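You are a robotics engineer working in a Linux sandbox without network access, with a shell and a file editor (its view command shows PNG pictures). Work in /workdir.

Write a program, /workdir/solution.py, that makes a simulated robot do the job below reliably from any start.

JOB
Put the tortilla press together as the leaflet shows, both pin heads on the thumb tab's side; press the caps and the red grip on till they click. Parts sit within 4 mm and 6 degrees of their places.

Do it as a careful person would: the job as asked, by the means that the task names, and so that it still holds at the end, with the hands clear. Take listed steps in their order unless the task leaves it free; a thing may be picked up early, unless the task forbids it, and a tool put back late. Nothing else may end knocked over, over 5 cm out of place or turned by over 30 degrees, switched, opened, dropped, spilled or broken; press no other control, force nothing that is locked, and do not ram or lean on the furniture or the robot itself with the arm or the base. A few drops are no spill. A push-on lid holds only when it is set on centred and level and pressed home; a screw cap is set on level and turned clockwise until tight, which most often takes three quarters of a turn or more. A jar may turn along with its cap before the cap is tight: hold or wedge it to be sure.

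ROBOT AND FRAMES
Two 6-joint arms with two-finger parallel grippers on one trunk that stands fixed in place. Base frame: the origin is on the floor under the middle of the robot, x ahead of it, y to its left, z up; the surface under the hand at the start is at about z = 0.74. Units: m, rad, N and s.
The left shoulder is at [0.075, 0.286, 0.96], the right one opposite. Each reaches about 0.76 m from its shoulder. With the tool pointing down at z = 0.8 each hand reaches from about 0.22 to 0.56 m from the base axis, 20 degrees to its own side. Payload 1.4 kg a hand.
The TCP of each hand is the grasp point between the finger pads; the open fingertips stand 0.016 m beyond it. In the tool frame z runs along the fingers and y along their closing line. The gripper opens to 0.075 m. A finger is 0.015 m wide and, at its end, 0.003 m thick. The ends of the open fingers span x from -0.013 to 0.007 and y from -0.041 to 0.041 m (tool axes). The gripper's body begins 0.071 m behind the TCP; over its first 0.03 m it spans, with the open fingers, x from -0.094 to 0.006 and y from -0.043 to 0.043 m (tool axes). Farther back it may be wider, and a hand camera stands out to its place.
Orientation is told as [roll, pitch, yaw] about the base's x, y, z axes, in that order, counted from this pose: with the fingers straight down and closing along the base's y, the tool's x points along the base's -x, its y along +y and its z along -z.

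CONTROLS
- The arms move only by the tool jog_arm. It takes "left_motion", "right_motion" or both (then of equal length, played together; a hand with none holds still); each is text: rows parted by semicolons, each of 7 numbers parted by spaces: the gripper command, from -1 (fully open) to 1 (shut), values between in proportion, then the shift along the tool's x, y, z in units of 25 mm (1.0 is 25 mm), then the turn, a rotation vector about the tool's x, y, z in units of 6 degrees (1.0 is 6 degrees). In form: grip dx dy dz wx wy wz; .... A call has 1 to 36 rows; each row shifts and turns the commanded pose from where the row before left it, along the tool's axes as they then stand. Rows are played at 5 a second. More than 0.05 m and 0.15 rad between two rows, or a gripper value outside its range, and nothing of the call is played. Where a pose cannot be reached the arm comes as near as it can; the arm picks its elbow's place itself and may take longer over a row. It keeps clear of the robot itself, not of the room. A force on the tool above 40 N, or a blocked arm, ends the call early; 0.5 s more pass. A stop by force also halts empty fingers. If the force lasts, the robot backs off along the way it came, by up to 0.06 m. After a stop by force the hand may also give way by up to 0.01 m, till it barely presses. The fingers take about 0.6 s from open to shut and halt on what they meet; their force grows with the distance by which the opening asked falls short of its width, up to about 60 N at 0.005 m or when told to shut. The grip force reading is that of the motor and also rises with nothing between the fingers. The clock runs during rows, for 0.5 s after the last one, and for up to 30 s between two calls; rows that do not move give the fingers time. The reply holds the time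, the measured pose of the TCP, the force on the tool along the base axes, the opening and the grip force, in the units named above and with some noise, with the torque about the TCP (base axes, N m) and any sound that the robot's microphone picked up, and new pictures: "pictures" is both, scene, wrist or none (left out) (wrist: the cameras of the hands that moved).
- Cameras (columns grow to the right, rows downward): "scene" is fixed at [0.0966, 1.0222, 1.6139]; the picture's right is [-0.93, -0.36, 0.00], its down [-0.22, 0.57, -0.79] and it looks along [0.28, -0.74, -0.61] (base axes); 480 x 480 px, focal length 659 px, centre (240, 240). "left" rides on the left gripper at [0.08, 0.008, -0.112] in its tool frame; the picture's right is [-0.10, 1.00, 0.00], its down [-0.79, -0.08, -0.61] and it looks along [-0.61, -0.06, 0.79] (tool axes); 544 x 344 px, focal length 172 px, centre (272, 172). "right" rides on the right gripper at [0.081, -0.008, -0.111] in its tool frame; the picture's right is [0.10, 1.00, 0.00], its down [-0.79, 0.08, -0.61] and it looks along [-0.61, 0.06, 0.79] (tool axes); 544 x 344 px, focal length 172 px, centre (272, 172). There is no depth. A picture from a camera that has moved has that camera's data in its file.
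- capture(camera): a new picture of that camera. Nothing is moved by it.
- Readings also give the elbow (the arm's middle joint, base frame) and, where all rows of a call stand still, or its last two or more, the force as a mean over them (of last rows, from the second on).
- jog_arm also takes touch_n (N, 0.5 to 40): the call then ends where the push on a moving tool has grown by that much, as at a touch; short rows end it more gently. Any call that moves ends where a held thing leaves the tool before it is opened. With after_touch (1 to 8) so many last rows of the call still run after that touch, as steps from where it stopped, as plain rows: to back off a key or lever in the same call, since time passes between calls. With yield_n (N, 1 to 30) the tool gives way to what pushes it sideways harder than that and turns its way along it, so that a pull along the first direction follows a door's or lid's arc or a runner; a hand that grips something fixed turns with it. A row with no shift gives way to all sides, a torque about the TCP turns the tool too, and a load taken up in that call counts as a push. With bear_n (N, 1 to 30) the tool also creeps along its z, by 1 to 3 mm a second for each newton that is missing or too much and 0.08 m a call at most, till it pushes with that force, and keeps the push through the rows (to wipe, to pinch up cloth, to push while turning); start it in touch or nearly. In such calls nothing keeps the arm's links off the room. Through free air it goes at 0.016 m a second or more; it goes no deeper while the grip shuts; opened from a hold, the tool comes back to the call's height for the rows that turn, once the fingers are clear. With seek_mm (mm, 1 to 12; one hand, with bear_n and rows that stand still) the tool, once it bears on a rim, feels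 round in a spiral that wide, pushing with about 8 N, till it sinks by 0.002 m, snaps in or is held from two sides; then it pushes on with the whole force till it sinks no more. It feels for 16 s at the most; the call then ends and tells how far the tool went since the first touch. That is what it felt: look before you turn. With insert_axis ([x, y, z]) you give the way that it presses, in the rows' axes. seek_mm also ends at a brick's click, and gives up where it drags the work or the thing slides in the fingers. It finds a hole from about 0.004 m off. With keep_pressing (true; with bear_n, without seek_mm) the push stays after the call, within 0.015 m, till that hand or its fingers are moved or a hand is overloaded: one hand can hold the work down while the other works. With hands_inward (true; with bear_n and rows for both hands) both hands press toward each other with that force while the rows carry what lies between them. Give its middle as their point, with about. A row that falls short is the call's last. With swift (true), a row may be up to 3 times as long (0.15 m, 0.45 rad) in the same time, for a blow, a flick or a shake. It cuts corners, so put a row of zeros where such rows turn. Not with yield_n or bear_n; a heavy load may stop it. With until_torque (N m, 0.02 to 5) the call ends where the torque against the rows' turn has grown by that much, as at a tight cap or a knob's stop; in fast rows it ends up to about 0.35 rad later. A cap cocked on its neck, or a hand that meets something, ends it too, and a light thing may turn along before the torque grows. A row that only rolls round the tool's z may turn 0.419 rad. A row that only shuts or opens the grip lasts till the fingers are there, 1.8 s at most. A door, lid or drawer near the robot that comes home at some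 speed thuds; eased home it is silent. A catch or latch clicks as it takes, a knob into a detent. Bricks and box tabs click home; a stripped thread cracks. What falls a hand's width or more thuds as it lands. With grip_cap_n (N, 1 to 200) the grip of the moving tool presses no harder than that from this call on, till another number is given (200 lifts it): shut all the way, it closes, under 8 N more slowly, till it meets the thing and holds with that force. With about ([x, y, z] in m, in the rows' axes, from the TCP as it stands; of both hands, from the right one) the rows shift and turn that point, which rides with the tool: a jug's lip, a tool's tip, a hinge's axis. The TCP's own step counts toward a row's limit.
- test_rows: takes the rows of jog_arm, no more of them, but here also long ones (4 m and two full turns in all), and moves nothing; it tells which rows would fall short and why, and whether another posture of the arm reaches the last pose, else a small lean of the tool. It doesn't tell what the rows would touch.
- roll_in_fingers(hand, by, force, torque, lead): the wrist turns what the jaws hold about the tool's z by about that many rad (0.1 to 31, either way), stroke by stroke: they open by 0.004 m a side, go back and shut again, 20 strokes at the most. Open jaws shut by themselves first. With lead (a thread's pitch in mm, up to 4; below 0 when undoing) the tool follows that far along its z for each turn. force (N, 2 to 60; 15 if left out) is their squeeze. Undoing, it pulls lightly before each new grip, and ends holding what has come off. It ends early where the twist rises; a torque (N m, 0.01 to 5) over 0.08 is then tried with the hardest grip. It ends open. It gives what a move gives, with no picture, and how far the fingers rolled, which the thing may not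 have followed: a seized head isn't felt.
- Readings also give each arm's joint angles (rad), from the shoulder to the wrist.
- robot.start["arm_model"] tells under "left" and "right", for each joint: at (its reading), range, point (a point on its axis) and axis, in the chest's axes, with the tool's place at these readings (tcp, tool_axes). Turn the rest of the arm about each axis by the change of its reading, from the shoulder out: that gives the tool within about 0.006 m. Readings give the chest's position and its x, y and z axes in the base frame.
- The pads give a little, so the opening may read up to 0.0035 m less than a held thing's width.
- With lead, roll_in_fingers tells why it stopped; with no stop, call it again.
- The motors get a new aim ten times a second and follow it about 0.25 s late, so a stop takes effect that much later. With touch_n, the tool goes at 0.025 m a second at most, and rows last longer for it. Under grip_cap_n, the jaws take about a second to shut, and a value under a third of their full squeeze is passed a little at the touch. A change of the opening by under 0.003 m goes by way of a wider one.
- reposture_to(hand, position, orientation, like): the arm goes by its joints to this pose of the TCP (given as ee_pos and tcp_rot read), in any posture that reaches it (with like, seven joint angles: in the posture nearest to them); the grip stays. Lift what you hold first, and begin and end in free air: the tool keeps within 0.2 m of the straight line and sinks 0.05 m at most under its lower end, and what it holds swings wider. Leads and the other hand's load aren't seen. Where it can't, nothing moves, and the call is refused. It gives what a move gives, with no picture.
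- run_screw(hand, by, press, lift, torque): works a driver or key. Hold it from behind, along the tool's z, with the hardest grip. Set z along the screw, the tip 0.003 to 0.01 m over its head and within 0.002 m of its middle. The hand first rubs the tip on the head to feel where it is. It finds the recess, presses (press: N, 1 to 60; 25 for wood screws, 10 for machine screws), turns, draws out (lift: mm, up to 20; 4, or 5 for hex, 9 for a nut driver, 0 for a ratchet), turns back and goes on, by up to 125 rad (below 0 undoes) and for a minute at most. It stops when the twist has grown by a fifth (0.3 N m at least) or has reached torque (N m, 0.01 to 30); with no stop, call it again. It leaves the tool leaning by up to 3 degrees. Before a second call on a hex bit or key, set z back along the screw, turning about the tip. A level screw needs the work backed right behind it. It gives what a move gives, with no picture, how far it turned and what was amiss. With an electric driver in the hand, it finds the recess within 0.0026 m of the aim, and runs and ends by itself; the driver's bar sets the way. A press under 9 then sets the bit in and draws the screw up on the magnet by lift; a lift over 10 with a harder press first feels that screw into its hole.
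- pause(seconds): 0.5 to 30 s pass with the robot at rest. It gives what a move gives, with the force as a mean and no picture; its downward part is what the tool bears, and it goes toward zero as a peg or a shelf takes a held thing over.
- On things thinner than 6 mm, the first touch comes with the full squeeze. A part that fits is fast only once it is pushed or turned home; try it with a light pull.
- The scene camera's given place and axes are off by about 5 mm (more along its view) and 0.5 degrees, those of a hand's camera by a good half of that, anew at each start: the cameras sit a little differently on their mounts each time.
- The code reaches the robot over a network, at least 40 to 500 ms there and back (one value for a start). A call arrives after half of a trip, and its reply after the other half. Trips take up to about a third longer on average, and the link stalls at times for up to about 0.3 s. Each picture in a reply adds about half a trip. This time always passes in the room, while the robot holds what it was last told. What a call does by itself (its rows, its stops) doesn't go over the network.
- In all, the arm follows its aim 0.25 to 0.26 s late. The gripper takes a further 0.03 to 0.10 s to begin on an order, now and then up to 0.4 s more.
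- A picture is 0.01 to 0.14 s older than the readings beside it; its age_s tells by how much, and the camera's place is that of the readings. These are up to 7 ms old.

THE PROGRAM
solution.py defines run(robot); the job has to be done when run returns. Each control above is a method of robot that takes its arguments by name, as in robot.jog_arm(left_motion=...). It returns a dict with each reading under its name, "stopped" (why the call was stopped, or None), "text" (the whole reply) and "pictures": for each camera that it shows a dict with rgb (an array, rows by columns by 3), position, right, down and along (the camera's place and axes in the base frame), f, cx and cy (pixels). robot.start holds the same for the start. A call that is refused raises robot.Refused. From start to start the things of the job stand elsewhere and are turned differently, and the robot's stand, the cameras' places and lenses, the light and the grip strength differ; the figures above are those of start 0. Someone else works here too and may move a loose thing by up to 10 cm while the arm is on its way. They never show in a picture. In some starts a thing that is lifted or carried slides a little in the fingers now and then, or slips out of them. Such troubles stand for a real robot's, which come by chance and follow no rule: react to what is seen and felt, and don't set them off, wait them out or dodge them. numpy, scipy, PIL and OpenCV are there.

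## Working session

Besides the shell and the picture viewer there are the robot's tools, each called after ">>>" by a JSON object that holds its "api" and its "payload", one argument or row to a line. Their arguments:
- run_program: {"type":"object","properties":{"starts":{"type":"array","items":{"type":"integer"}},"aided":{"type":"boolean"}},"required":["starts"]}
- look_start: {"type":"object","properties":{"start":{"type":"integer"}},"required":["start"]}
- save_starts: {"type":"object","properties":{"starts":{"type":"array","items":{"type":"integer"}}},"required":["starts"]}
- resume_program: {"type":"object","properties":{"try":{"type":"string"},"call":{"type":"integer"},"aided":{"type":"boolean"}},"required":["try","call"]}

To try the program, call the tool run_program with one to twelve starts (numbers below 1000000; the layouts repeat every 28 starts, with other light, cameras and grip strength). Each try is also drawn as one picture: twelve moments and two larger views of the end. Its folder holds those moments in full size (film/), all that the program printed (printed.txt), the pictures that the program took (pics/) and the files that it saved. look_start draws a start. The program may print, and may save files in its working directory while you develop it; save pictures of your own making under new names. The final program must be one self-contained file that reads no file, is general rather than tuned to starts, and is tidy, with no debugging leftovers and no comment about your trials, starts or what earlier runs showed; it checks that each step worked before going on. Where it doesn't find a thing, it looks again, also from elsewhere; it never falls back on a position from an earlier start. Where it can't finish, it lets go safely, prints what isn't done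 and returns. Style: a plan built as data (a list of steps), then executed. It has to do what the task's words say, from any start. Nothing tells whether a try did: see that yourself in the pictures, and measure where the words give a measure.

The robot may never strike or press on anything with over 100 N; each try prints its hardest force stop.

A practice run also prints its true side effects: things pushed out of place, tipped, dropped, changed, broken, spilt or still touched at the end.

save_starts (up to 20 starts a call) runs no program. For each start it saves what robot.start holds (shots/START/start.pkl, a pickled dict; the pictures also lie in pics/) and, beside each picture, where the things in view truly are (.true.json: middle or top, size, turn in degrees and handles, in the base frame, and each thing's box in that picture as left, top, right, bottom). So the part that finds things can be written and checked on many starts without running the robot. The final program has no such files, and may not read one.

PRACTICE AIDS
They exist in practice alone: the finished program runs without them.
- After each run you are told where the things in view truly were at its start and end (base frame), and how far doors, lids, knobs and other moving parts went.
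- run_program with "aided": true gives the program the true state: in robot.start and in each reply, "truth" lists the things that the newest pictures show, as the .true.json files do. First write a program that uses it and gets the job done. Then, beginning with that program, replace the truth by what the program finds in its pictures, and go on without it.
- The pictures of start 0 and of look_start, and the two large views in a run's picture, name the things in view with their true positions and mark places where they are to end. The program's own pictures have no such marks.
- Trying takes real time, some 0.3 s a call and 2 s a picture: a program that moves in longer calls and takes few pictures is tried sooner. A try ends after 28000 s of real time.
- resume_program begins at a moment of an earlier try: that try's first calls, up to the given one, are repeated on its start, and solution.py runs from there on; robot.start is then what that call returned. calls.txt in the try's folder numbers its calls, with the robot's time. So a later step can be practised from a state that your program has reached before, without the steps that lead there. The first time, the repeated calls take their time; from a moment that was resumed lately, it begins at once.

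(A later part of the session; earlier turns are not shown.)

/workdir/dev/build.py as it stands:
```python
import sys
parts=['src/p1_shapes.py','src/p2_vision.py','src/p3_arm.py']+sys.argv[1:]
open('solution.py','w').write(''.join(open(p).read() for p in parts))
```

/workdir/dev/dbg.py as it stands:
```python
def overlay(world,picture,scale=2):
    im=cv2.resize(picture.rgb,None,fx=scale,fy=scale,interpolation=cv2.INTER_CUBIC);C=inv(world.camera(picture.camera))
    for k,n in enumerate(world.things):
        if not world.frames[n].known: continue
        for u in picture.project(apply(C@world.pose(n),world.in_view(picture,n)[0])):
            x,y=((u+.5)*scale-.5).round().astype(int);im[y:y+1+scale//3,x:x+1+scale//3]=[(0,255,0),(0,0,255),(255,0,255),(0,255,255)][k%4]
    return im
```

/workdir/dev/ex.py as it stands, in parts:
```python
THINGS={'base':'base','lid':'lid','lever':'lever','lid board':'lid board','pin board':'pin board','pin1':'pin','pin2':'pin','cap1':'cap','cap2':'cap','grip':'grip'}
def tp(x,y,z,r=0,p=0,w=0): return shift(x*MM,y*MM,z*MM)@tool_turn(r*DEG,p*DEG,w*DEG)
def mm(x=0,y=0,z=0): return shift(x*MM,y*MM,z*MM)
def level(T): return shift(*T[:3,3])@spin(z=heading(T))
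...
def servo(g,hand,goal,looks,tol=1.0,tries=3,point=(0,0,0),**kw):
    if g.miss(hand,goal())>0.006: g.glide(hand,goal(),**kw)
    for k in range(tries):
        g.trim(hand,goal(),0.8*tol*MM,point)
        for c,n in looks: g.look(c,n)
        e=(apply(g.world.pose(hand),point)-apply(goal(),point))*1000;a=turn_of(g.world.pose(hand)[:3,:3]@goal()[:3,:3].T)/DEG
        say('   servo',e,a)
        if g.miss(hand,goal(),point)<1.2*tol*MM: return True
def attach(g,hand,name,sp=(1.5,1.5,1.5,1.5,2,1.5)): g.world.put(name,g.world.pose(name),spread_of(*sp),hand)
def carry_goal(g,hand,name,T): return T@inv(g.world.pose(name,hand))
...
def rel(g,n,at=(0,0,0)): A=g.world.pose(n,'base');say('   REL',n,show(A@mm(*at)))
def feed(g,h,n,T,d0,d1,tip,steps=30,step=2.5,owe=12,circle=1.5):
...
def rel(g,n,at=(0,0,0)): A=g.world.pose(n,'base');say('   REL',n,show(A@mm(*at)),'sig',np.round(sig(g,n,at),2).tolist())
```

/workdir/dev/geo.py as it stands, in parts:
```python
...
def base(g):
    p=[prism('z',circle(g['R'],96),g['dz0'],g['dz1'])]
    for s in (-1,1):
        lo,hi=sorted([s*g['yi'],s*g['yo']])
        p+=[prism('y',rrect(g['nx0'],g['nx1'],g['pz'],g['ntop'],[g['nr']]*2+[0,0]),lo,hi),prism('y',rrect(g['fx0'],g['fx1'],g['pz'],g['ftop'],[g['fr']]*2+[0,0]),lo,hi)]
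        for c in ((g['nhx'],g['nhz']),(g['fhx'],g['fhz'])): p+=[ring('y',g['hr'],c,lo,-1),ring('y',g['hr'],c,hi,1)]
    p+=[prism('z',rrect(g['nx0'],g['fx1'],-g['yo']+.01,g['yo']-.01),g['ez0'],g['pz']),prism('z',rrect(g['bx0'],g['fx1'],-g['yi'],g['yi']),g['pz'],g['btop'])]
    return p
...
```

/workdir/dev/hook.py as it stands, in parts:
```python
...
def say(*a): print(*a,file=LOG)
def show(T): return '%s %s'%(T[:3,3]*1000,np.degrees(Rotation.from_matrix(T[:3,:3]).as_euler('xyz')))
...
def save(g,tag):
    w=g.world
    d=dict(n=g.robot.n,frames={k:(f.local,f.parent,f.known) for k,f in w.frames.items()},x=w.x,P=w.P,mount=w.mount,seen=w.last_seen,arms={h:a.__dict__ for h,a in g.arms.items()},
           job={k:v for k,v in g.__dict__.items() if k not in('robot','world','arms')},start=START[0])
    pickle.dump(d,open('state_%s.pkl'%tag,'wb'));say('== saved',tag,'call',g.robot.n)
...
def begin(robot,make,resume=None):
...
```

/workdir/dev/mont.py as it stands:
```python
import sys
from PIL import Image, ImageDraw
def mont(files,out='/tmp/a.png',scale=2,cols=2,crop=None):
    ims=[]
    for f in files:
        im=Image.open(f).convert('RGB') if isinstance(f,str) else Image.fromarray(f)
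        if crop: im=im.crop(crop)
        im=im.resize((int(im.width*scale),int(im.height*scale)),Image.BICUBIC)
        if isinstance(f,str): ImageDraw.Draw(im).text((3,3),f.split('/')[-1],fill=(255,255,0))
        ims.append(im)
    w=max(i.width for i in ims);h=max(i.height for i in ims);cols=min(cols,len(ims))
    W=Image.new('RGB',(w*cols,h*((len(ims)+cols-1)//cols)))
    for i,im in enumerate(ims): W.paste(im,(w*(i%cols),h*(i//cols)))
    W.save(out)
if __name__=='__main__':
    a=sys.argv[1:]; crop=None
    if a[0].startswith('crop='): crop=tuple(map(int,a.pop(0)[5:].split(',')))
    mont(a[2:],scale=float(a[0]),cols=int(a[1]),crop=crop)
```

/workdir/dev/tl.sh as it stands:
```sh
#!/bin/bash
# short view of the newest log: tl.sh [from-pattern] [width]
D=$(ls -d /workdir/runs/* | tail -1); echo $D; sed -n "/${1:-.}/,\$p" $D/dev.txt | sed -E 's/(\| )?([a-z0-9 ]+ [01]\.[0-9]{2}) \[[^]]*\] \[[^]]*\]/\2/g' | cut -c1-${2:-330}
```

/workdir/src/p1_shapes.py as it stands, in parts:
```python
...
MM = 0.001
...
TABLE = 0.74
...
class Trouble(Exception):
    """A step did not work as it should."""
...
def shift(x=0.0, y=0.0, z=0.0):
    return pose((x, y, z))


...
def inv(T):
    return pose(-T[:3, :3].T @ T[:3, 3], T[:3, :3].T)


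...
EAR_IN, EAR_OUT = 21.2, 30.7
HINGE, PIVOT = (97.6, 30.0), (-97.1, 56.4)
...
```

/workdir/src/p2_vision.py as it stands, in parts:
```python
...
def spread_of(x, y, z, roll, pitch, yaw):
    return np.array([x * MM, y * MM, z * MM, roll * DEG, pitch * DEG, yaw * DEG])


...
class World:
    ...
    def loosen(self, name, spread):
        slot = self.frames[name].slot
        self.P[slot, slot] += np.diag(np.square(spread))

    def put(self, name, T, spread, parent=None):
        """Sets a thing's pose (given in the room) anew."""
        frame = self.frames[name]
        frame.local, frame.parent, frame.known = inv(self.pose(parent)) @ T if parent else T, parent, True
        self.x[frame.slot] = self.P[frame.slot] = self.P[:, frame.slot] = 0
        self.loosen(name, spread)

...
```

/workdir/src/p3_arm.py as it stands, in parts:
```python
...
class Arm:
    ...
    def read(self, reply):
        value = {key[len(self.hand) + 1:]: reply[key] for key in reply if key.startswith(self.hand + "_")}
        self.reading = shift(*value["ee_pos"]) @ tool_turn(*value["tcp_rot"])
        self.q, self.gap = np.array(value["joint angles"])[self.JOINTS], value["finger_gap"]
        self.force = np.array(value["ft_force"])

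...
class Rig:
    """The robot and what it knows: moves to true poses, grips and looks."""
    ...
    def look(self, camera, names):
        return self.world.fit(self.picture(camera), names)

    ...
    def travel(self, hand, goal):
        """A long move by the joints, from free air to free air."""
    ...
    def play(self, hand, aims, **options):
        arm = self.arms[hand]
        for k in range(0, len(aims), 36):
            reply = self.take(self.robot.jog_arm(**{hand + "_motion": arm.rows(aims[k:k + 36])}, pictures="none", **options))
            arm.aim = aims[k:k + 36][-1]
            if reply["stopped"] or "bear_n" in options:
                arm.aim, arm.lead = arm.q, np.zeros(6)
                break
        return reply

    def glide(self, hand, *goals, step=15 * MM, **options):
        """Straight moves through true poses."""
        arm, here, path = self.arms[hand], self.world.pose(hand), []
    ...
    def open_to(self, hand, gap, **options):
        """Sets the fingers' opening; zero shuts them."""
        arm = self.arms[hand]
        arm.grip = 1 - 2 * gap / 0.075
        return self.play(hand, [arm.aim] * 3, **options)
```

```bash
cd /workdir; dev/tl.sh | grep -v " look "
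```

```text
/workdir/runs/021_start0
227 jog_ l p[483.  148.4 836.5] gap 74.9 F[1.1, 0.3, 1.0] 
228 jog_ l p[411.2  69.4 827.7] gap 74.9 F[0.3, 0.8, 1.6] 
   REL pin1 [ 97.8 -33.4  32.5] [ 0.9  0.1 -0.2] sig [0.88, 1.15, 0.52]
   REL pin1 [ 97.8 -33.3  32.8] [ 1.   0.1 -0.1] sig [0.44, 0.78, 0.62]
   REL lid [ 96.2 -20.6  30.3] [-0.4  0.1  1. ] sig [0.12, 0.17, 0.14]
   trim 12 calls 2.9 -> 2.4
   servo [2.5 0.5 1.1] [ 0.4 -0.5 -0.2]
   trim 12 calls 2.8 -> 2.7
   servo [-3.  -0.5  0.8] [-0.1  0.5 -0. ]
   trim 12 calls 3.2 -> 0.8
   servo [-0.3  0.5  0.1] [ 0.1  0.2 -0. ]
   trim 6 calls 0.6 -> 0.1
   servo [0.4 0.6 0.9] [ 0.1 -0.2 -0.1]
   trim 12 calls 1.2 -> 1.0
   servo [-0.3  0.3  0. ] [ 0.1  0.2 -0.1]
   REL pin1 [ 97.3 -33.4  30. ] [ 0.1  0.2 -0.1] sig [0.46, 0.79, 0.54]
== saved aligned call 294
    feed 295 [-1.4 -1.6 -1.1] [-0.1  0.2  0.1] owed 1.4 [0. 0.] [-1.2 -0.5 -1. ]
    feed 296 [0.9 0.7 1.1] [ 0.1 -0.2  0.3] owed 1.5 [0. 0.] [-1.6 -1.6 -0.6]
   REL pin1 [ 99.6 -30.7  32.1] [ 0.3 -0.2  0. ] sig [0.54, 0.79, 0.67]
   REL lid [ 96.3 -20.5  30.2] [-0.4  0.1  0.8] sig [0.23, 0.28, 0.15]
   base [339.4   1.7 739.9] [ 0.  0. -0.]
    feed 299 [1.1 1.1 0.4] [-0.5 -0.2 -0.4] owed 1.4 [0. 0.] [-1.9 -0.7  0.6]
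    feed 300 [1.  1.5 0.4] [-0.4 -0.2 -0.3] owed 3.5 [0. 0.] [-3.1 -1.3  1.1]
   REL pin1 [ 98.9 -29.3  31.1] [-0.2 -0.2 -0.4] sig [0.57, 0.77, 0.68]
   REL lid [ 96.4 -20.6  30.2] [-0.4  0.1  0.6] sig [0.26, 0.29, 0.17]
   base [339.3   1.6 739.9] [0. 0. 0.]
    feed 303 [ 1.   1.5 -0.2] [-0.3 -0.1 -0.1] owed 2.5 [0. 0.] [-5.  -3.8  0.8]
    feed 304 [ 1.3  6.6 -0.4] [ 0.1 -0.7  0.3] owed 0.0 [0. 0.] [-4.7 -1.7  0.9]
   REL pin1 [ 99.  -23.4  30.4] [ 0.2 -0.7  0.3] sig [0.58, 0.78, 0.73]
   REL lid [ 96.4 -20.6  30.2] [-0.4  0.1  0.5] sig [0.27, 0.3, 0.17]
   base [339.2   1.5 739.9] [0.  0.  0.1]
    feed 307 [ 1.5 10.1 -0.3] [ 0.4 -0.4  0.4] owed 0.0 [0. 0.] [-5.2 -2.3  0.6]
    feed 308 [ 1.2 11.3 -0.1] [ 0.2  0.2 -0.2] owed 1.2 [0. 0.] [-4.8 -3.4 -0.3]
   REL pin1 [ 98.7 -18.3  30.1] [ 0.2  0.3 -0.4] sig [0.6, 0.75, 0.75]
   REL lid [ 96.4 -20.5  30.1] [-0.4  0.1  0.5] sig [0.27, 0.29, 0.18]
   base [339.2   1.5 739.9] [0.  0.  0.2]
    feed 311 [ 1.2 13.  -0.6] [-0.2  0.1 -0.4] owed 1.9 [0. 0.] [-3.8 -4.2  0.9]
    feed 312 [ 1.2 13.5 -0.2] [-0.1  0.  -0.3] owed 3.9 [0. 0.] [-3.4 -3.8 -1.2]
   REL pin1 [ 98.7 -17.6  30.1] [-0.2  0.  -0.5] sig [0.59, 0.74, 0.75]
   REL lid [ 96.4 -20.2  30.1] [-0.4  0.   0.5] sig [0.27, 0.3, 0.18]
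   base [339.2   1.5 739.9] [0.  0.  0.3]
    feed 315 [ 0.8 15.1 -0.8] [-0.4 -0.4  0.1] owed 0.5 [0. 0.] [-3.9 -4.  -0.2]
    feed 316 [ 0.6 16.9 -0.7] [-0.3 -0.4  0.2] owed 1.1 [0. 0.] [-2.9 -3.6 -0.6]
   REL pin1 [ 98.4 -13.1  30.1] [-0.2 -0.5  0.2] sig [0.62, 0.65, 0.71]
   REL lid [ 96.5 -20.   30.1] [-0.4  0.   0.5] sig [0.27, 0.29, 0.18]
   base [339.2   1.4 739.9] [0.  0.  0.3]
    feed 319 [ 0.7 19.7 -0.4] [-0.2 -0.2  0.3] owed 0.4 [0. 0.] [-3.9 -3.8  0.8]
    feed 320 [ 1.1 20.7 -0.4] [-0.1  0.1 -0.4] owed 1.9 [0. 0.] [-3.  -3.7 -0.2]
   REL pin1 [98.4 -9.9 30.3] [-0.1  0.  -0.6] sig [0.63, 0.64, 0.74]
   REL lid [ 96.6 -19.8  30.1] [-0.4  0.   0.6] sig [0.27, 0.29, 0.18]
   base [339.2   1.3 739.9] [0.  0.  0.4]
    feed 323 [ 0.6 22.  -0.7] [-0.1 -0.2 -0.2] owed 1.3 [0. 0.] [-4.2 -4.1  0. ]
    feed 324 [ 0.6 27.5 -0.4] [ 0.1 -0.3  0.3] owed 0.0 [0. 0.] [-3.7 -3.9 -0.3]
   REL pin1 [97.9 -1.9 30.2] [ 0.4 -0.2  0.4] sig [0.65, 0.6, 0.71]
   REL lid [ 96.7 -19.7  30.1] [-0.3 -0.   0.6] sig [0.26, 0.29, 0.18]
   base [339.2   1.3 739.9] [0.  0.  0.4]
    feed 327 [ 0.2 29.8 -0.6] [0.3 0.1 0.1] owed 1.5 [0. 0.] [-2.9 -3.3 -0.7]
    feed 328 [ 0.4 31.4 -0.6] [-0.1 -0.1  0.1] owed 2.3 [0. 0.] [-3.1 -4.1 -1.6]
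   REL pin1 [97.9  1.4 30.3] [ 0.2 -0.1  0.2] sig [0.66, 0.56, 0.7]
   REL lid [ 96.8 -19.6  30.1] [-0.3 -0.   0.7] sig [0.26, 0.28, 0.18]
   base [339.2   1.3 739.9] [0.  0.  0.4]
    feed 331 [ 0.4 34.2 -0.2] [-0.3  0.1 -0.1] owed 0.4 [0. 0.] [-2.8 -5.4 -0.6]
    feed 332 [ 0.2 38.  -0.2] [-0.  -0.2  0.1] owed 0.0 [0. 0.] [-2.2 -4.2 -0.1]
   REL pin1 [97.7  7.9 30.1] [ 0.1 -0.2  0.3] sig [0.69, 0.56, 0.76]
   REL lid [ 97.  -19.6  30.1] [-0.3 -0.   0.7] sig [0.25, 0.28, 0.18]
   base [339.2   1.3 739.9] [0.  0.  0.4]
== saved fed call 334
```

```bash
cd /workdir
cat > dev/e10.py <<'EOF'

def run(robot):
    g=begin(robot,lambda r:Rig(r,THINGS),'/workdir/runs/021_start0/state_fed.pkl');w=g.world;P=w.pose;h='right';n='pin1'
    T=lambda d:mm(HINGE[0],-EAR_OUT-87+d,HINGE[1]);L=[('left',[n,'base','lid']),(h,[n,'base','lid'])];tip=np.array([0,87*MM,0])
    d=(inv(T(0))@P(n,'base'))[1,3]*1000
    g.open_to(h,0.034);w.put(n,P('base')@T(d),spread_of(.4,1.5,.4,.7,0,.7),'base')
    G=lambda:P(n)@tp(0,-3,0,0,-42,90)
    g.glide(h,G(),step=0.008)
    for c in L: g.look(*c)
    servo(g,h,G,L,1.5,tries=2)
    g.open_to(h,0,grip_cap_n=30);g.play(h,[g.arms[h].aim]*4);attach(g,h,n,(1,1,1,1,0,1))
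    for c in L: g.look(*c)
    rel(g,n,(0,87,0));save(g,'head')
    for k in range(9):
        d=(inv(T(0))@P(n,'base'))[1,3]*1000
        feed(g,h,n,T,d,d+12,tip,steps=3,circle=0,owe=99,step=3)
        w.loosen(n,spread_of(.1,.3,.1,.4,0,.2));w.loosen('base',spread_of(.3,.5,0,0,0,.3));w.loosen('lid',spread_of(.3,.3,.1,.05,.05,.2))
        for c in L: g.look(*c)
        rel(g,n,(0,87,0));rel(g,'lid',(97.2,-20,9.9));say('   base',show(P('base')))
    save(g,'home')
EOF
python3 dev/build.py dev/hook.py dev/ex.py dev/e10.py
```

```text
(no output)
```

>>> {"api": "resume_program", "payload": {
  "try": "021_start0",
  "call": 334
}}

```text
start 0: the program ran to its end; ended at 460 s after 62 calls; force stops 0; side effects: press base is still touched; press pin0 is still touched; picture: runs/022_start0/film.png
truly, at the start (base frame, m): press base middle [0.528, -0.013, 0.775], turned -88.0 degrees; press lid middle [0.519, 0.335, 0.769], turned -81.0 degrees; press lever middle [0.529, 0.212, 0.767], turned -81.0 degrees; brass pin middle [0.442, -0.211, 0.757], turned -179.0 degrees; brass pin middle [0.497, -0.21, 0.757], turned -179.0 degrees; lever grip middle [0.604, -0.204, 0.759], turned -179.0 degrees; pin cap middle [0.55, -0.161, 0.757], turned -179.0 degrees; pin cap middle [0.552, -0.221, 0.757], turned -179.0 degrees; lid board middle [0.516, 0.297, 0.748], turned -81.0 degrees; pin board middle [0.517, -0.205, 0.746], turned -89.0 degrees
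truly, at the end (base frame, m): press base middle [0.342, 0.006, 0.775], turned -87.0 degrees; press lid middle [0.356, 0.003, 0.773], turned -87.0 degrees; press lever middle [0.529, 0.213, 0.767], turned -81.0 degrees; brass pin middle [0.439, 0.006, 0.77], turned 1.0 degrees; lever grip middle [0.603, -0.204, 0.759], turned -179.0 degrees; pin cap middle [0.55, -0.161, 0.757], turned -179.0 degrees; pin cap middle [0.551, -0.221, 0.757], turned -179.0 degrees; pin board middle [0.517, -0.205, 0.746], turned -89.0 degrees; lid board middle [0.516, 0.297, 0.748], turned -81.0 degrees; tortilla press leaflet middle [0.782, -0.041, 0.873], turned -91.0 degrees
```

```bash
cd /workdir; dev/tl.sh | grep -v " look "
```

```text
/workdir/runs/022_start0
335 jog_ r p[436.5 -52.2 779.6] gap 33.5 F[-2.7, -5.1, 0.1] 
336 jog_ r p[431.8 -72.3 776. ] gap 33.6 F[3.5, 1.5, -0.9] 
339 jog_ r p[436.7 -78.8 770.1] gap 33.6 F[0.4, -0.2, 2.5] 
   trim 6 calls 2.8 -> 0.9
   servo [0.2 1.  1.4] [ 0.2 -0.2  0.1]
348 jog_ r p[439.6 -80.3 771.2] gap 17.5 F[4.6, 1.0, -0.6] {'grip_cap_n': 30}
349 jog_ r p[439.6 -80.3 771.2] gap 17.5 F[5.2, 0.0, 0.5] 
   REL pin1 [98.5  6.7 30.6] [ 1.   0.1 -0.4] sig [1.34, 0.92, 0.95]
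== saved head call 351
    feed 352 [-0.6 38.8 -0.8] [ 0.6  0.1 -0.1] owed 1.5 [0. 0.] [-1.9 -1.   0.2]
    feed 353 [-0.7 41.2 -0.8] [-0.7  0.1  0.1] owed 2.2 [0. 0.] [-1.6 -1.  -1.7]
    feed 354 [-0.7 42.3 -1.2] [-0.6  0.3 -0.1] owed 4.1 [0. 0.] [ 2.  -1.2  0.3]
   REL pin1 [98.3 10.4 30. ] [-0.4  0.3 -0.6] sig [1.25, 0.86, 0.89]
   REL lid [ 97.  -20.4  30.2] [-0.4 -0.   0.5] sig [0.25, 0.29, 0.15]
   base [339.1   1.5 739.9] [0.  0.  0.3]
    feed 357 [ 0.6 41.4 -0.6] [-0.5  0.2 -0.4] owed 2.6 [0. 0.] [-1.7 -1.4 -0.2]
    feed 358 [ 0.4 43.3 -0.8] [-0.4 -0.1 -0.1] owed 3.7 [0. 0.] [-1.5 -1.4  0.3]
    feed 359 [-0.1 46.4 -0.5] [-0.2 -0.4  0.2] owed 3.7 [0. 0.] [-4.  -2.3 -1. ]
   REL pin1 [97.9 15.  30.3] [-0.1 -0.4 -0. ] sig [1.2, 0.78, 0.88]
   REL lid [ 97.  -20.1  30.3] [-0.4 -0.   0.6] sig [0.28, 0.3, 0.16]
   base [339.    1.7 739.9] [0.  0.  0.4]
    feed 362 [ 0.1 47.9 -0.4] [-0.  -0.4  0.2] owed 0.8 [0. 0.] [-4.4 -1.9  0.4]
    feed 363 [ 0.4 51.4 -0.5] [0.  0.  0.1] owed 0.2 [0. 0.] [-5.6 -1.6  0. ]
    feed 364 [ 0.6 52.8 -0.1] [ 0.   0.2 -0.1] owed 1.8 [0. 0.] [-3.5 -2.8 -1.2]
   REL pin1 [97.9 22.2 30.6] [ 0.3  0.3 -0.2] sig [1.19, 0.75, 0.96]
   REL lid [ 97.1 -20.   30.3] [-0.4 -0.   0.6] sig [0.28, 0.3, 0.16]
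   base [338.9   1.7 739.9] [0.  0.  0.4]
    feed 367 [ 0.2 55.8 -0.3] [ 0.1  0.1 -0.3] owed 0.1 [0. 0.] [-3.5 -2.4  0. ]
    feed 368 [ 0.4 58.7 -0.7] [-0.1 -0.1 -0.1] owed 0.3 [0. 0.] [-2.9 -2.8  0.4]
    feed 369 [-0.  60.2 -0.3] [-0.1  0.  -0.2] owed 1.8 [0. 0.] [-3.3 -3.3 -1.4]
   REL pin1 [97.8 30.4 30.7] [ 0.2 -0.  -0.1] sig [1.15, 0.73, 1.05]
   REL lid [ 97.2 -19.9  30.3] [-0.4 -0.   0.7] sig [0.28, 0.3, 0.17]
   base [338.9   1.8 739.9] [0.  0.  0.3]
    feed 372 [ 0.2 65.  -0.5] [0.  0.  0.2] owed 0.0 [0. 0.] [-4.  -3.1  0.3]
    feed 373 [ 0.5 68.1  0.2] [-0.1 -0.1 -0. ] owed 0.0 [0. 0.] [-1.1 -2.2 -0.3]
    feed 374 [ 0.1 69.8 -0.5] [-0.1 -0.1 -0. ] owed 1.3 [0. 0.] [-1.8 -2.2  0.2]
   REL pin1 [97.9 39.1 30.1] [-0.3 -0.1 -0.1] sig [1.13, 0.65, 0.78]
   REL lid [ 97.2 -20.   30.3] [-0.4 -0.   0.6] sig [0.27, 0.3, 0.17]
   base [338.8   1.9 739.9] [0.  0.  0.3]
    feed 377 [ 0.5 71.9 -0.5] [-0.2 -0.2  0. ] owed 0.9 [0. 0.] [-5.2 -3.9  1.6]
    feed 378 [ 0.3 72.1 -0.6] [-0.3 -0.1  0. ] owed 3.7 [0. 0.] [-5.4 -5.1  0.7]
    feed 379 [ 0.3 72.6 -0.7] [-0.4  0.2 -0.1] owed 6.2 [0. 0.] [-5.9 -6.8  2.3]
   REL pin1 [98.1 41.2 30. ] [-0.3  0.2 -0.2] sig [1.13, 0.63, 0.77]
   REL lid [ 97.3 -20.1  30.3] [-0.5 -0.   0.6] sig [0.27, 0.3, 0.17]
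   base [338.7   2.  739.9] [0.  0.  0.3]
    feed 382 [ 0.5 71.7 -1. ] [-0.4  0.4 -0.3] owed 3.2 [0. 0.] [ 1.8 -7.3  3. ]
    feed 383 [ 0.7 72.1 -0.6] [-0.3  0.4 -0.4] owed 5.8 [0. 0.] [ 2.  -6.7  1.7]
    feed 384 [ 0.3 72.1 -0.5] [-0.3  0.4 -0.3] owed 8.8 [0. 0.] [ 1.  -8.4  4.4]
   REL pin1 [98.5 41.1 29.7] [-0.4  0.5 -0.5] sig [1.15, 0.62, 0.78]
   REL lid [ 97.4 -20.2  30.3] [-0.5 -0.   0.6] sig [0.26, 0.3, 0.17]
   base [338.7   2.1 739.9] [0.  0.  0.3]
    feed 387 [ 0.6 71.3 -1.2] [-0.5  0.4 -0.4] owed 3.6 [0. 0.] [ 0.5 -9.1  6. ]
    feed 388 [ 0.7 71.7 -0.8] [-0.4  0.3 -0.4] owed 6.2 [0. 0.] [ 2.4 -8.5  5.1]
    feed 389 [ 0.4 75.2 -1.5] [ 0.  -0.6  0.1] owed 5.6 [0. 0.] [ 1.7 -9.8  7.2]
   REL pin1 [99.3 41.1 29.9] [ 0.3 -0.5 -1.3] sig [1.16, 0.65, 0.86]
   REL lid [ 97.5 -19.9  30.3] [-0.4  0.   0.7] sig [0.27, 0.31, 0.17]
   base [339.    3.4 739.9] [0.  0.  1.2]
    feed 392 [ 0.9 71.6 -1.7] [-0.2 -0.  -0.6] owed 3.2 [0. 0.] [ -5.9 -10.8   5.8]
    feed 393 [ 0.3 76.7 -1.2] [-0.1 -0.7  0.5] owed 1.1 [0. 0.] [ -4.1 -10.8   5. ]
    feed 394 [ 0.2 77.1 -1.6] [-0.4 -0.1  0.5] owed 3.7 [0. 0.] [ -4.1 -11.8   5.3]
   REL pin1 [99.1 42.4 29.1] [-0.1 -0.1 -1.1] sig [1.17, 0.67, 0.89]
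   REL lid [ 97.7 -19.5  30.2] [-0.3  0.1  0.7] sig [0.29, 0.41, 0.17]
   base [339.5   4.7 739.9] [0.  0.  1.6]
== saved home call 396
```

```bash
cd /workdir; ls runs/022_start0/ov | tail -3; python3 dev/mont.py crop=0,0,900,420 1.5 1 runs/022_start0/ov/395_left.jpg runs/022_start0/ov/396_right.jpg
```

```text
391_right.jpg
395_left.jpg
396_right.jpg
```

View /tmp/a.png

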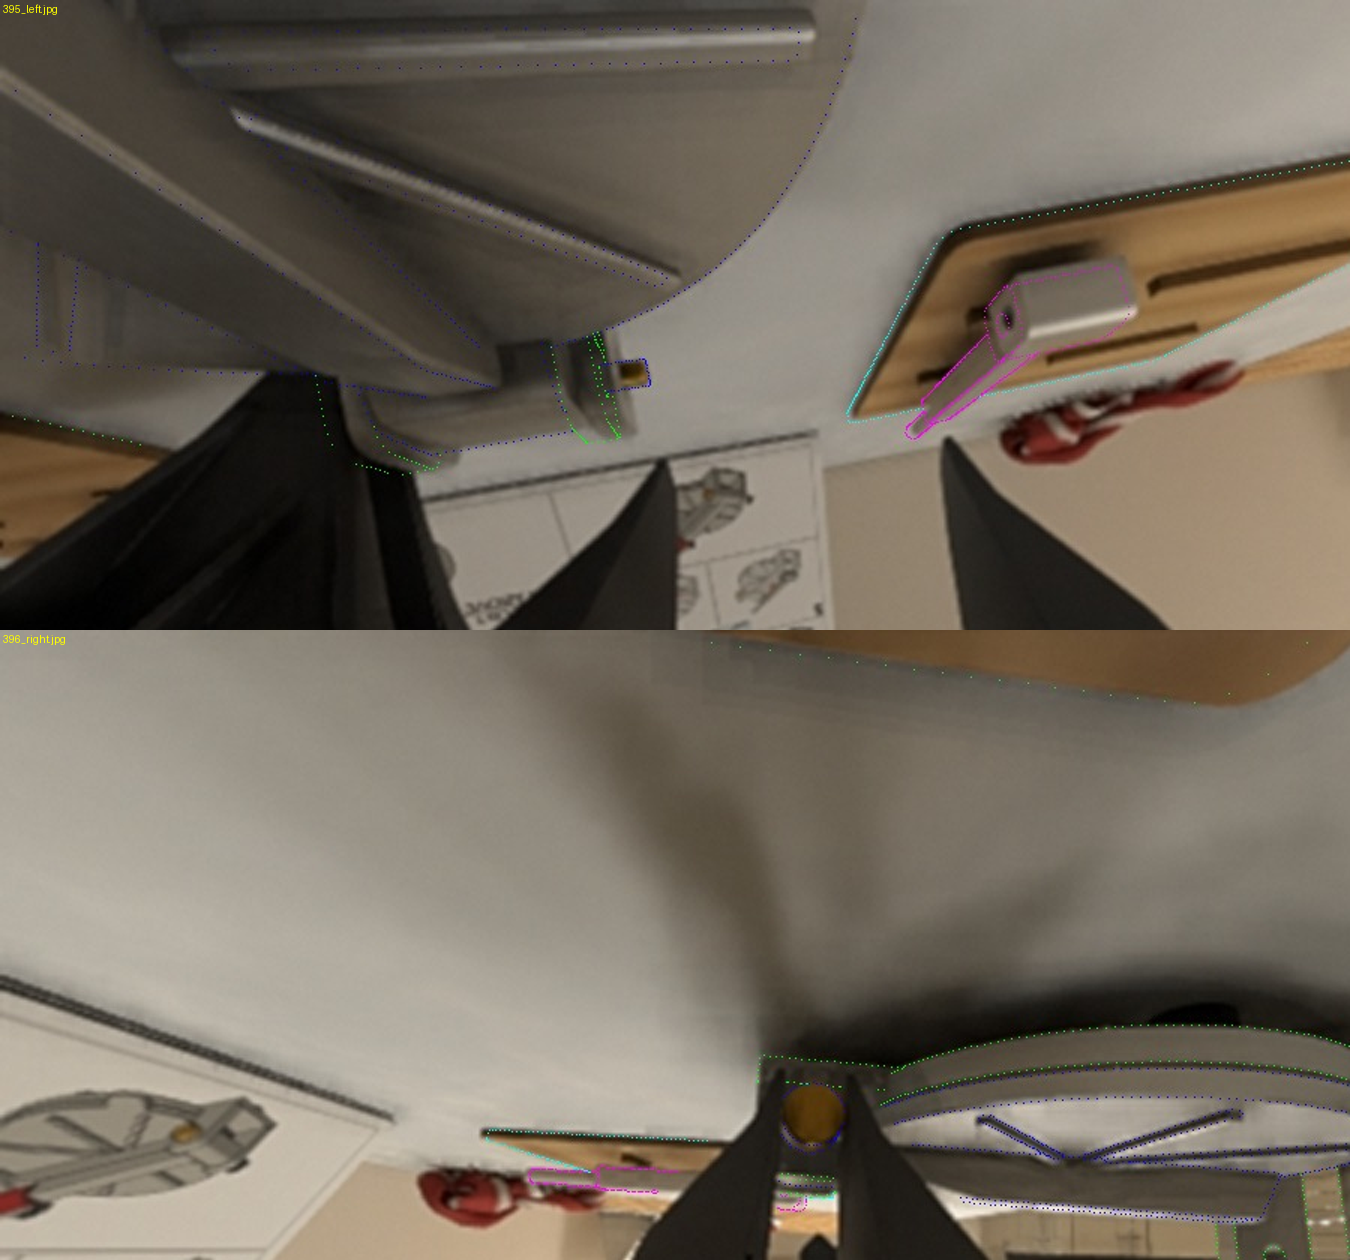

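```bash
cd /workdir
cat > dev/e11.py <<'EOF'

def run(robot):
    g=begin(robot,lambda r:Rig(r,THINGS),'/workdir/runs/022_start0/state_home.pkl');w=g.world;P=w.pose;h='right';n='pin1'
    T=lambda d:mm(HINGE[0],-EAR_OUT-87+d,HINGE[1]);L=[('left',[n,'base','lid']),(h,[n,'base','lid'])];tip=np.array([0,87*MM,0])
    a=g.arms[h];g.play(h,[a.aim+(a.q-a.aim)*t for t in (.3,.6,1,1)]);a.lead*=0
    g.open_to(h,0.034,grip_cap_n=200);w.put('lid',P('base')@mm(.3,0,20.1),spread_of(.5,1,.3,.3,.3,.7),'base');w.loosen('base',spread_of(3,4,0,0,0,2))
    w.put(n,P('base')@T(71),spread_of(.3,3,.3,.4,0,.4),'base')
    g.glide(h,P('base')@mm(y=-20)@inv(P('base'))@P(h),step=0.008)
    for c in L: g.look(*c)
    rel(g,n,(0,87,0));g.open_to(h,0.004)
    G=lambda d:P('base')@T(d)@tp(0,-17,6,0,-42,90)
    servo(g,h,lambda:G(67),L,1.5,tries=2)
    for d in (73,76,78,80,82):
        g.glide(h,G(d),step=0.003);w.loosen(n,spread_of(0,2,0,0,0,0));w.loosen('base',spread_of(1,1,0,0,0,.7))
        for c in L: g.look(*c)
        rel(g,n,(0,87,0));say('   hand',show(P(h,'base')),'base',show(P('base')))
    g.play(h,[a.aim+(a.q-a.aim)*t for t in (.3,.6,1,1)]);a.lead*=0
    g.glide(h,G(50),mm(z=80)@G(50));g.travel('left',tp(330,260,900,0,-15,0))
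    save(g,'pinhome')
    n='cap1';C=lambda:level(P(n))@tp(0,8,0,0,-20,0)@mm(z=-8);L=[(h,['cap1','cap2','pin2','grip'])]
    g.travel(h,mm(z=80)@C());g.open_to(h,0.032);g.look(*L[0])
    servo(g,h,lambda:mm(z=25)@C(),L,1.5)
    servo(g,h,C,L,1.5,step=0.006,tries=2)
    g.open_to(h,0);attach(g,h,n,(2,2,2,2,0.1,2));g.look(h,[n])
    g.glide(h,mm(z=110)@P(h),step=0.01);g.look(h,[n])
    D=shift(0.29,0.14,TABLE+0.009)
    g.travel(h,mm(z=110)@D@tp(0,8,0,0,-20,0));g.look(h,[n,'base','lid'])
    servo(g,h,lambda:carry_goal(g,h,n,mm(z=15)@D),[(h,[n,'base','lid'])],2,tries=1)
    g.glide(h,carry_goal(g,h,n,mm(z=-3)@D),step=0.004);g.open_to(h,0.032);w.put(n,D,spread_of(4,4,.3,.1,0,4))
    g.glide(h,mm(z=50)@P(h),step=0.01);g.look(h,[n,'base','lid']);g.glide(h,mm(z=60)@P(h));g.look(h,[n,'base','lid'])
    g.travel(h,tp(380,-200,900,0,-30,70))
    save(g,'capdown')
    h='left';C=lambda:level(P(n))@tp(0,20,9,0,-42,-90);L=[(h,[n,'base','lid'])]
    g.travel(h,mm(z=70)@C());g.open_to(h,0.036);g.look(*L[0])
    servo(g,h,lambda:mm(z=20)@C(),L,1.5)
    servo(g,h,C,L,1.5,step=0.006,tries=2)
    g.open_to(h,0);attach(g,h,n,(2,2,2,3,0.1,2));g.look(h,[n])
    g.glide(h,mm(z=40)@P(h),step=0.01);g.look(*L[0])
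    save(g,'capup')
EOF
python3 dev/build.py dev/hook.py dev/ex.py dev/e11.py
```

```text
(no output)
```

>>> {"api": "resume_program", "payload": {
  "try": "022_start0",
  "call": 396
}}

```text
start 0: the program crashed; ended at 521 s after 60 calls; force stops 0; side effects: press cap0 is still touched; picture: runs/023_start0/film.png
truly, at the start (base frame, m): press base middle [0.528, -0.013, 0.775], turned -88.0 degrees; press lid middle [0.519, 0.335, 0.769], turned -81.0 degrees; press lever middle [0.529, 0.212, 0.767], turned -81.0 degrees; brass pin middle [0.442, -0.211, 0.757], turned -179.0 degrees; brass pin middle [0.497, -0.21, 0.757], turned -179.0 degrees; lever grip middle [0.604, -0.204, 0.759], turned -179.0 degrees; pin cap middle [0.55, -0.161, 0.757], turned -179.0 degrees; pin cap middle [0.552, -0.221, 0.757], turned -179.0 degrees; lid board middle [0.516, 0.297, 0.748], turned -81.0 degrees; pin board middle [0.517, -0.205, 0.746], turned -89.0 degrees
truly, at the end (base frame, m): press base middle [0.342, 0.006, 0.775], turned -87.0 degrees; press lid middle [0.356, 0.004, 0.773], turned -87.0 degrees; press lever middle [0.529, 0.213, 0.767], turned -81.0 degrees; brass pin middle [0.439, 0.01, 0.77], turned 3.0 degrees; brass pin middle [0.497, -0.21, 0.757], turned 2.0 degrees; lever grip middle [0.603, -0.204, 0.759], turned -179.0 degrees; pin cap middle [0.546, -0.162, 0.85], turned 170.0 degrees; pin cap middle [0.551, -0.222, 0.757], turned -179.0 degrees; pin board middle [0.516, -0.205, 0.746], turned -89.0 degrees; lid board middle [0.516, 0.297, 0.748], turned -81.0 degrees; tortilla press leaflet middle [0.782, -0.041, 0.873], turned -91.0 degrees; blue napkin middle [0.771, -0.497, 0.756], its own corners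 [[0.82, -0.481, 0.741], [0.792, -0.409, 0.757], [0.704, -0.571, 0.743], [0.81, -0.578, 0.742]], 29% lying open
Traceback (most recent call last):
  File "solution.py", line 877, in run
    g.travel(h,mm(z=110)@D@tp(0,8,0,0,-20,0));g.look(h,[n,'base','lid'])
    ~~~~~~~~^^^^^^^^^^^^^^^^^^^^^^^^^^^^^^^^^
  File "solution.py", line 706, in travel
    self.take(self.robot.reposture_to(hand=hand, position=T[:3, 3].tolist(), orientation=orientation.tolist(),
              ~~~~~~~~~~~~~~~~~~~~~~~^^^^^^^^^^^^^^^^^^^^^^^^^^^^^^^^^^^^^^^^^^^^^^^^^^^^^^^^^^^^^^^^^^^^^^^^^
  File "solution.py", line 770, in f
    s.n+=1;o=getattr(s.r,k)(**kw);s.last=o
             ~~~~~~~~~~~~~~^^^^^^
Refused: it found no way there; nothing moved
```

```bash
cd /workdir; dev/tl.sh
```

```text
/workdir/runs/023_start0
397 jog_ r p[440.3 -33.3 772.1] gap 17.2 F[-1.4, -0.5, 1.1] 
398 jog_ r p[440.7 -33.5 772.1] gap 34.0 F[-1.4, -0.3, -0.7] {'grip_cap_n': 200}
399 jog_ r p[438.7 -51.  769.4] gap 34.0 F[4.7, 2.1, -1.2] 
   400 look left d0.3/0.1 pin1 0.72 base 0.80 lid 0.73
   401 look right d4.9/1.3 pin1 0.88 base 0.80 lid 0.75
   REL pin1 [97.6 39.4 29.9] [ 0.  0. -0.] sig [0.61, 0.4, 0.42]
402 jog_ r p[437.9 -51.1 769. ] gap 4.3 F[2.9, 1.0, -2.9] 
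403 jog_ r p[445.3 -52.8 777.6] gap 4.3 F[-3.6, -0.6, 1.1] 
   trim 3 calls 2.3 -> 1.0
   407 look left d0.1/0.0 pin1 0.59 base 0.81 lid 0.72
   408 look right d2.4/0.6 base 0.86 lid 0.78
   servo [0.  3.3 1.9] [0.5 0.1 0.7]
   trim 6 calls 3.9 -> 0.6
   415 look left d0.1/0.0 pin1 0.64 base 0.82 lid 0.71
   416 look right d0.9/0.2 base 0.86 lid 0.80
   servo [-0.1  0.1  0.1] [ 0.1  0.1 -0.1]
417 jog_ r p[441.7 -51.  776.9] gap 4.3 F[-3.3, -2.2, 1.2] 
   418 look left d0.0/0.0 pin1 0.89 base 0.83 lid 0.71
   419 look right d1.9/0.1 base 0.85 lid 0.77
   REL pin1 [97.7 40.8 29.9] [-0. -0. -0.] sig [0.58, 0.4, 0.31]
   hand [ 97.4 -64.5  36.3] [179.6  42.1 -90.7] base [338.8   5.1 739.9] [0.  0.  3.6]
420 jog_ r p[441.8 -47.2 777.7] gap 4.3 F[-4.7, -1.9, 1.5] 
   421 look left d0.0/0.0 pin1 0.93 base 0.82 lid 0.72
   422 look right d0.4/0.1 base 0.85 lid 0.79
   REL pin1 [97.6 42.7 29.9] [-0.  0.  0.] sig [0.58, 0.38, 0.29]
   hand [ 97.5 -60.6  37.1] [180.   42.  -90.2] base [338.8   5.  739.9] [0.  0.  3.6]
423 jog_ r p[445.6 -45.3 778.3] gap 4.3 F[-5.1, -2.9, 2.3] 
   424 look left d0.0/0.0 pin1 0.89 base 0.83 lid 0.72
   425 look right d0.4/0.1 base 0.85 lid 0.80
   REL pin1 [97.6 43.7 29.9] [-0.1  0.   0. ] sig [0.57, 0.4, 0.28]
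   hand [101.9 -59.6  37.8] [-178.8   41.2  -89.6] base [338.8   5.  739.9] [0.  0.  3.7]
426 jog_ r p[443.5 -45.  775.4] gap 4.3 F[-2.1, -2.3, 1.0] 
   427 look left d0.0/0.0 pin1 0.91 base 0.82 lid 0.73
   428 look right d0.4/0.1 base 0.85 lid 0.79
   REL pin1 [97.6 43.8 29.9] [-0.1  0.   0. ] sig [0.57, 0.38, 0.27]
   hand [ 99.9 -59.3  34.3] [-179.8   41.2  -90.6] base [338.8   5.  739.9] [0.  0.  3.6]
429 jog_ r p[442.7 -44.4 775.1] gap 4.3 F[-2.5, -6.7, 1.2] 
   430 look left d0.0/0.0 pin1 0.91 base 0.83 lid 0.71
   431 look right d0.6/0.1 base 0.85 lid 0.80
   REL pin1 [97.6 43.8 29.9] [-0.1  0.   0.1] sig [0.56, 0.37, 0.26]
   hand [ 99.3 -59.1  34.2] [179.9  41.1 -91. ] base [338.8   5.1 739.9] [0.  0.  3.6]
432 jog_ r p[442.5 -45.8 774.8] gap 4.3 F[-2.0, -0.9, 0.5] 
433 jog_ r p[443.3 -69.5 856.4] gap 4.3 F[0.6, 0.9, -3.5] 
434 repo l p[351.3 262.1 905.1] gap 75.1 F[2.4, 0.1, 0.0] 
435 jog_ l p[340.1 257.  902.2] gap 75.1 F[1.8, -0.2, -0.2] 
== saved pinhome call 435
436 repo r p[ 547.5 -157.1  848.9] gap 4.3 F[-7.8, -2.0, -0.8] 
437 jog_ r p[ 548.3 -160.8  850.5] gap 4.3 F[-6.8, -1.3, -0.1] 
438 jog_ r p[ 548.3 -160.4  850.9] gap 32.1 F[0.1, 0.3, 0.2] 
   439 look right d1.7/0.3 cap1 0.92 cap2 0.95 pin2 0.82 grip 0.89
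440 jog_ r p[ 542.9 -160.6  785.1] gap 32.1 F[-2.5, -1.6, 1.0] 
   trim 3 calls 6.9 -> 0.8
   444 look right d1.5/0.3 cap1 0.88 cap2 0.95 pin2 0.82 grip 0.76
   servo [ 1.   1.7 -0.2] [-0.1 -0.4 -0.1]
   trim 1 calls 2.0 -> 1.1
   446 look right d0.5/0.1 cap1 0.91 cap2 0.96 pin2 0.82 grip 0.75
   servo [ 0.5  1.4 -0.3] [-0.1 -0.3 -0.1]
447 jog_ r p[ 548.  -163.   764.5] gap 32.1 F[-0.2, 1.4, 2.9] 
   trim 3 calls 1.7 -> 0.9
   451 look right d0.7/0.0 cap1 0.88 cap2 0.96 pin2 0.85 grip 0.73
   servo [ 0.6 -0.1  1.4] [ 0.1  0.  -0.3]
452 jog_ r p[ 551.7 -163.1  764.2] gap 15.5 F[2.5, 1.0, 6.1] 
   453 look right d0.0/0.0 cap1 0.90
454 jog_ r p[ 548.4 -164.   859.7] gap 15.5 F[0.3, -1.0, -2.5] 
   455 look right d0.0/0.0 cap1 0.91
```

```bash
cd /workdir
python3 - <<'EOF'
s=open('dev/e11.py').read().split('\n')
i=[k for k,l in enumerate(s) if "save(g,'pinhome')" in l][0]
head=["","def run(robot):","    g=begin(robot,lambda r:Rig(r,THINGS),'/workdir/runs/023_start0/state_pinhome.pkl');w=g.world;P=w.pose;h='right'","    g.travel('left',tp(300,450,930,0,-15,0))"]
open('dev/e12.py','w').write('\n'.join(head+s[i+1:]))
EOF
python3 dev/build.py dev/hook.py dev/ex.py dev/e12.py
```

```text
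(no output)
```

>>> {"api": "resume_program", "payload": {
  "try": "023_start0",
  "call": 435
}}

```text
start 0: the program crashed; ended at 548 s after 48 calls; force stops 0; side effects: none; picture: runs/024_start0/film.png
truly, at the start (base frame, m): press base middle [0.528, -0.013, 0.775], turned -88.0 degrees; press lid middle [0.519, 0.335, 0.769], turned -81.0 degrees; press lever middle [0.529, 0.212, 0.767], turned -81.0 degrees; brass pin middle [0.442, -0.211, 0.757], turned -179.0 degrees; brass pin middle [0.497, -0.21, 0.757], turned -179.0 degrees; lever grip middle [0.604, -0.204, 0.759], turned -179.0 degrees; pin cap middle [0.55, -0.161, 0.757], turned -179.0 degrees; pin cap middle [0.552, -0.221, 0.757], turned -179.0 degrees; lid board middle [0.516, 0.297, 0.748], turned -81.0 degrees; pin board middle [0.517, -0.205, 0.746], turned -89.0 degrees
truly, at the end (base frame, m): press base middle [0.342, 0.006, 0.775], turned -87.0 degrees; press lid middle [0.356, 0.004, 0.773], turned -87.0 degrees; press lever middle [0.529, 0.213, 0.767], turned -81.0 degrees; brass pin middle [0.439, 0.01, 0.77], turned 3.0 degrees; brass pin middle [0.497, -0.212, 0.757], turned 3.0 degrees; lever grip middle [0.604, -0.207, 0.759], turned -179.0 degrees; pin cap middle [0.285, 0.147, 0.749], turned -178.0 degrees; pin cap middle [0.552, -0.224, 0.757], turned -180.0 degrees; lid board middle [0.516, 0.297, 0.748], turned -81.0 degrees
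Traceback (most recent call last):
  File "solution.py", line 865, in run
    g.glide(h,mm(z=50)@P(h),step=0.01);g.look(h,[n,'base','lid']);g.glide(h,mm(z=60)@P(h));g.look(h,[n,'base','lid'])
                                                                  ~~~~~~~^^^^^^^^^^^^^^^^^
  File "solution.py", line 730, in glide
    raise Trouble(f"the {hand} hand does not reach there")
<run_path>.Trouble: the right hand does not reach there
```

```bash
cd /workdir; dev/tl.sh "gap 15"
```

```text
/workdir/runs/024_start0
459 jog_ r p[ 551.8 -157.5  764. ] gap 15.2 F[-0.8, -0.7, 7.8] 
   460 look right d0.0/0.0 cap1 0.72
461 jog_ r p[ 547.1 -159.3  850.5] gap 15.2 F[-1.2, -0.4, -2.0] 
   462 look right d0.0/0.0 cap1 0.58
463 repo r p[275.1 158.7 864.3] gap 15.1 F[-4.5, -7.0, -1.0] 
464 jog_ r p[288.9 150.  864.1] gap 15.2 F[-2.4, -5.4, 0.1] 
   465 look right d5.5/0.7 cap1 0.60 base 0.78 lid 0.68
466 jog_ r p[291.6 150.3 796.9] gap 15.1 F[0.2, 0.8, 1.6]  right hand out of reach, approached as far as the arm can: row 6 (row 6: the arm would meet the robot's body; short by 0.009 m and 0.0 rad)
467 jog_ r p[292.2 151.2 797.1] gap 15.1 F[-0.3, 0.0, 1.2]  right hand out of reach, approached as far as the arm can: row 1 (row 1: the arm would meet the robot's body; short by 0.011 m and 0.0 rad)
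468 jog_ r p[292.1 151.1 797. ] gap 15.1 F[0.3, 0.5, 1.8]  right hand out of reach, approached as far as the arm can: row 1 (row 1: the arm would meet the robot's body; short by 0.012 m and 0.0 rad)
469 jog_ r p[292.1 151.  796.8] gap 15.1 F[-0.1, 0.4, 1.8]  right hand out of reach, approached as far as the arm can: row 1 (row 1: the arm would meet the robot's body; short by 0.011 m and 0.0 rad)
470 jog_ r p[292.1 151.  796.7] gap 15.1 F[-0.8, 0.2, 2.5]  right hand out of reach, approached as far as the arm can: row 1 (row 1: the arm would meet the robot's body; short by 0.011 m and 0.0 rad)
471 jog_ r p[292.1 150.9 796.6] gap 15.1 F[-0.2, -0.2, 1.0]  right hand out of reach, approached as far as the arm can: row 1 (row 1: the arm would meet the robot's body; short by 0.012 m and 0.0 rad)
472 jog_ r p[291.7 150.9 796.6] gap 15.1 F[0.8, 0.6, 1.3]  right hand out of reach, approached as far as the arm can: row 1 (row 1: the arm would meet the robot's body; short by 0.011 m and 0.0 rad)
473 jog_ r p[291.7 150.9 796.5] gap 15.1 F[0.3, -0.3, 1.6]  right hand out of reach, approached as far as the arm can: row 1 (row 1: the arm would meet the robot's body; short by 0.01 m and 0.0 rad)
474 jog_ r p[291.7 150.8 796.4] gap 15.1 F[-0.1, 1.1, 2.3]  right hand out of reach, approached as far as the arm can: row 1 (row 1: the arm would meet the robot's body; short by 0.011 m and 0.0 rad)
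475 jog_ r p[291.7 150.8 796.3] gap 15.1 F[1.0, -0.2, 1.0]  right hand out of reach, approached as far as the arm can: row 1 (row 1: the arm would meet the robot's body; short by 0.011 m and 0.0 rad)
476 jog_ r p[291.6 150.7 796.2] gap 15.1 F[0.6, -1.0, 1.2]  right hand out of reach, approached as far as the arm can: row 1 (row 1: the arm would meet the robot's body; short by 0.01 m and 0.0 rad)
477 jog_ r p[291.6 150.6 796.1] gap 15.1 F[-0.6, -0.1, 1.6]  right hand out of reach, approached as far as the arm can: row 1 (row 1: the arm would meet the robot's body; short by 0.01 m and 0.0 rad)
478 jog_ r p[291.7 150.4 795.7] gap 15.1 F[-0.3, -0.7, 0.7]  right hand out of reach, approached as far as the arm can: row 1 (row 1: the arm would meet the robot's body; short by 0.01 m and 0.0 rad)
   trim 12 calls 23.5 -> 22.3
   479 look right d1.3/0.4 cap1 0.65 base 0.67 lid 0.75
   servo [-1.4 -4.2 21. ] [-0.6  0.1  0.5]
480 jog_ r p[291.7 150.3 795.5] gap 15.1 F[-0.1, -1.3, 1.8]  right hand out of reach, approached as far as the arm can: row 1 (row 1: the arm would meet the robot's body; short by 0.004 m and 0.0 rad)
481 jog_ r p[291.5 150.4 794.3] gap 32.2 F[0.3, 0.3, 1.4] 
482 jog_ r p[312.2 194.5 831. ] gap 32.2 F[-1.8, -4.2, 1.0]  right hand out of reach, approached as far as the arm can: row 4 (row 4: the arm can't take that pose from this posture; short by 0.005 m and 0.0 rad)
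   483 look right d3.6/0.4 cap1 0.93 base 0.71 lid 0.77
```

```bash
cd /workdir
python3 - <<'EOF'
s=open('src/p3_arm.py').read()
s=s.replace('''                arm.aim, arm.lead = arm.q, np.zeros(6)
                break
''','''                arm.aim, arm.lead = arm.q, np.zeros(6)
                break
            if "out of reach" in reply["text"]:
                arm.aim = arm.q + arm.lead * arm.PLAY
                raise Trouble(f"the {hand} hand was held back on its way")
''')
open('src/p3_arm.py','w').write(s)
s=open('dev/e12.py').read()
s=s.replace("D=shift(0.29,0.14,TABLE+0.009)","D=P('base')@mm(22,45,36.4)").replace("mm(z=-8)","mm(z=-10)").replace("tp(380,-200,900,0,-30,70)","tp(380,-250,900,0,-30,70)")
open('dev/e12.py','w').write(s)
EOF
python3 dev/build.py dev/hook.py dev/ex.py dev/e12.py
```

```text
(no output)
```

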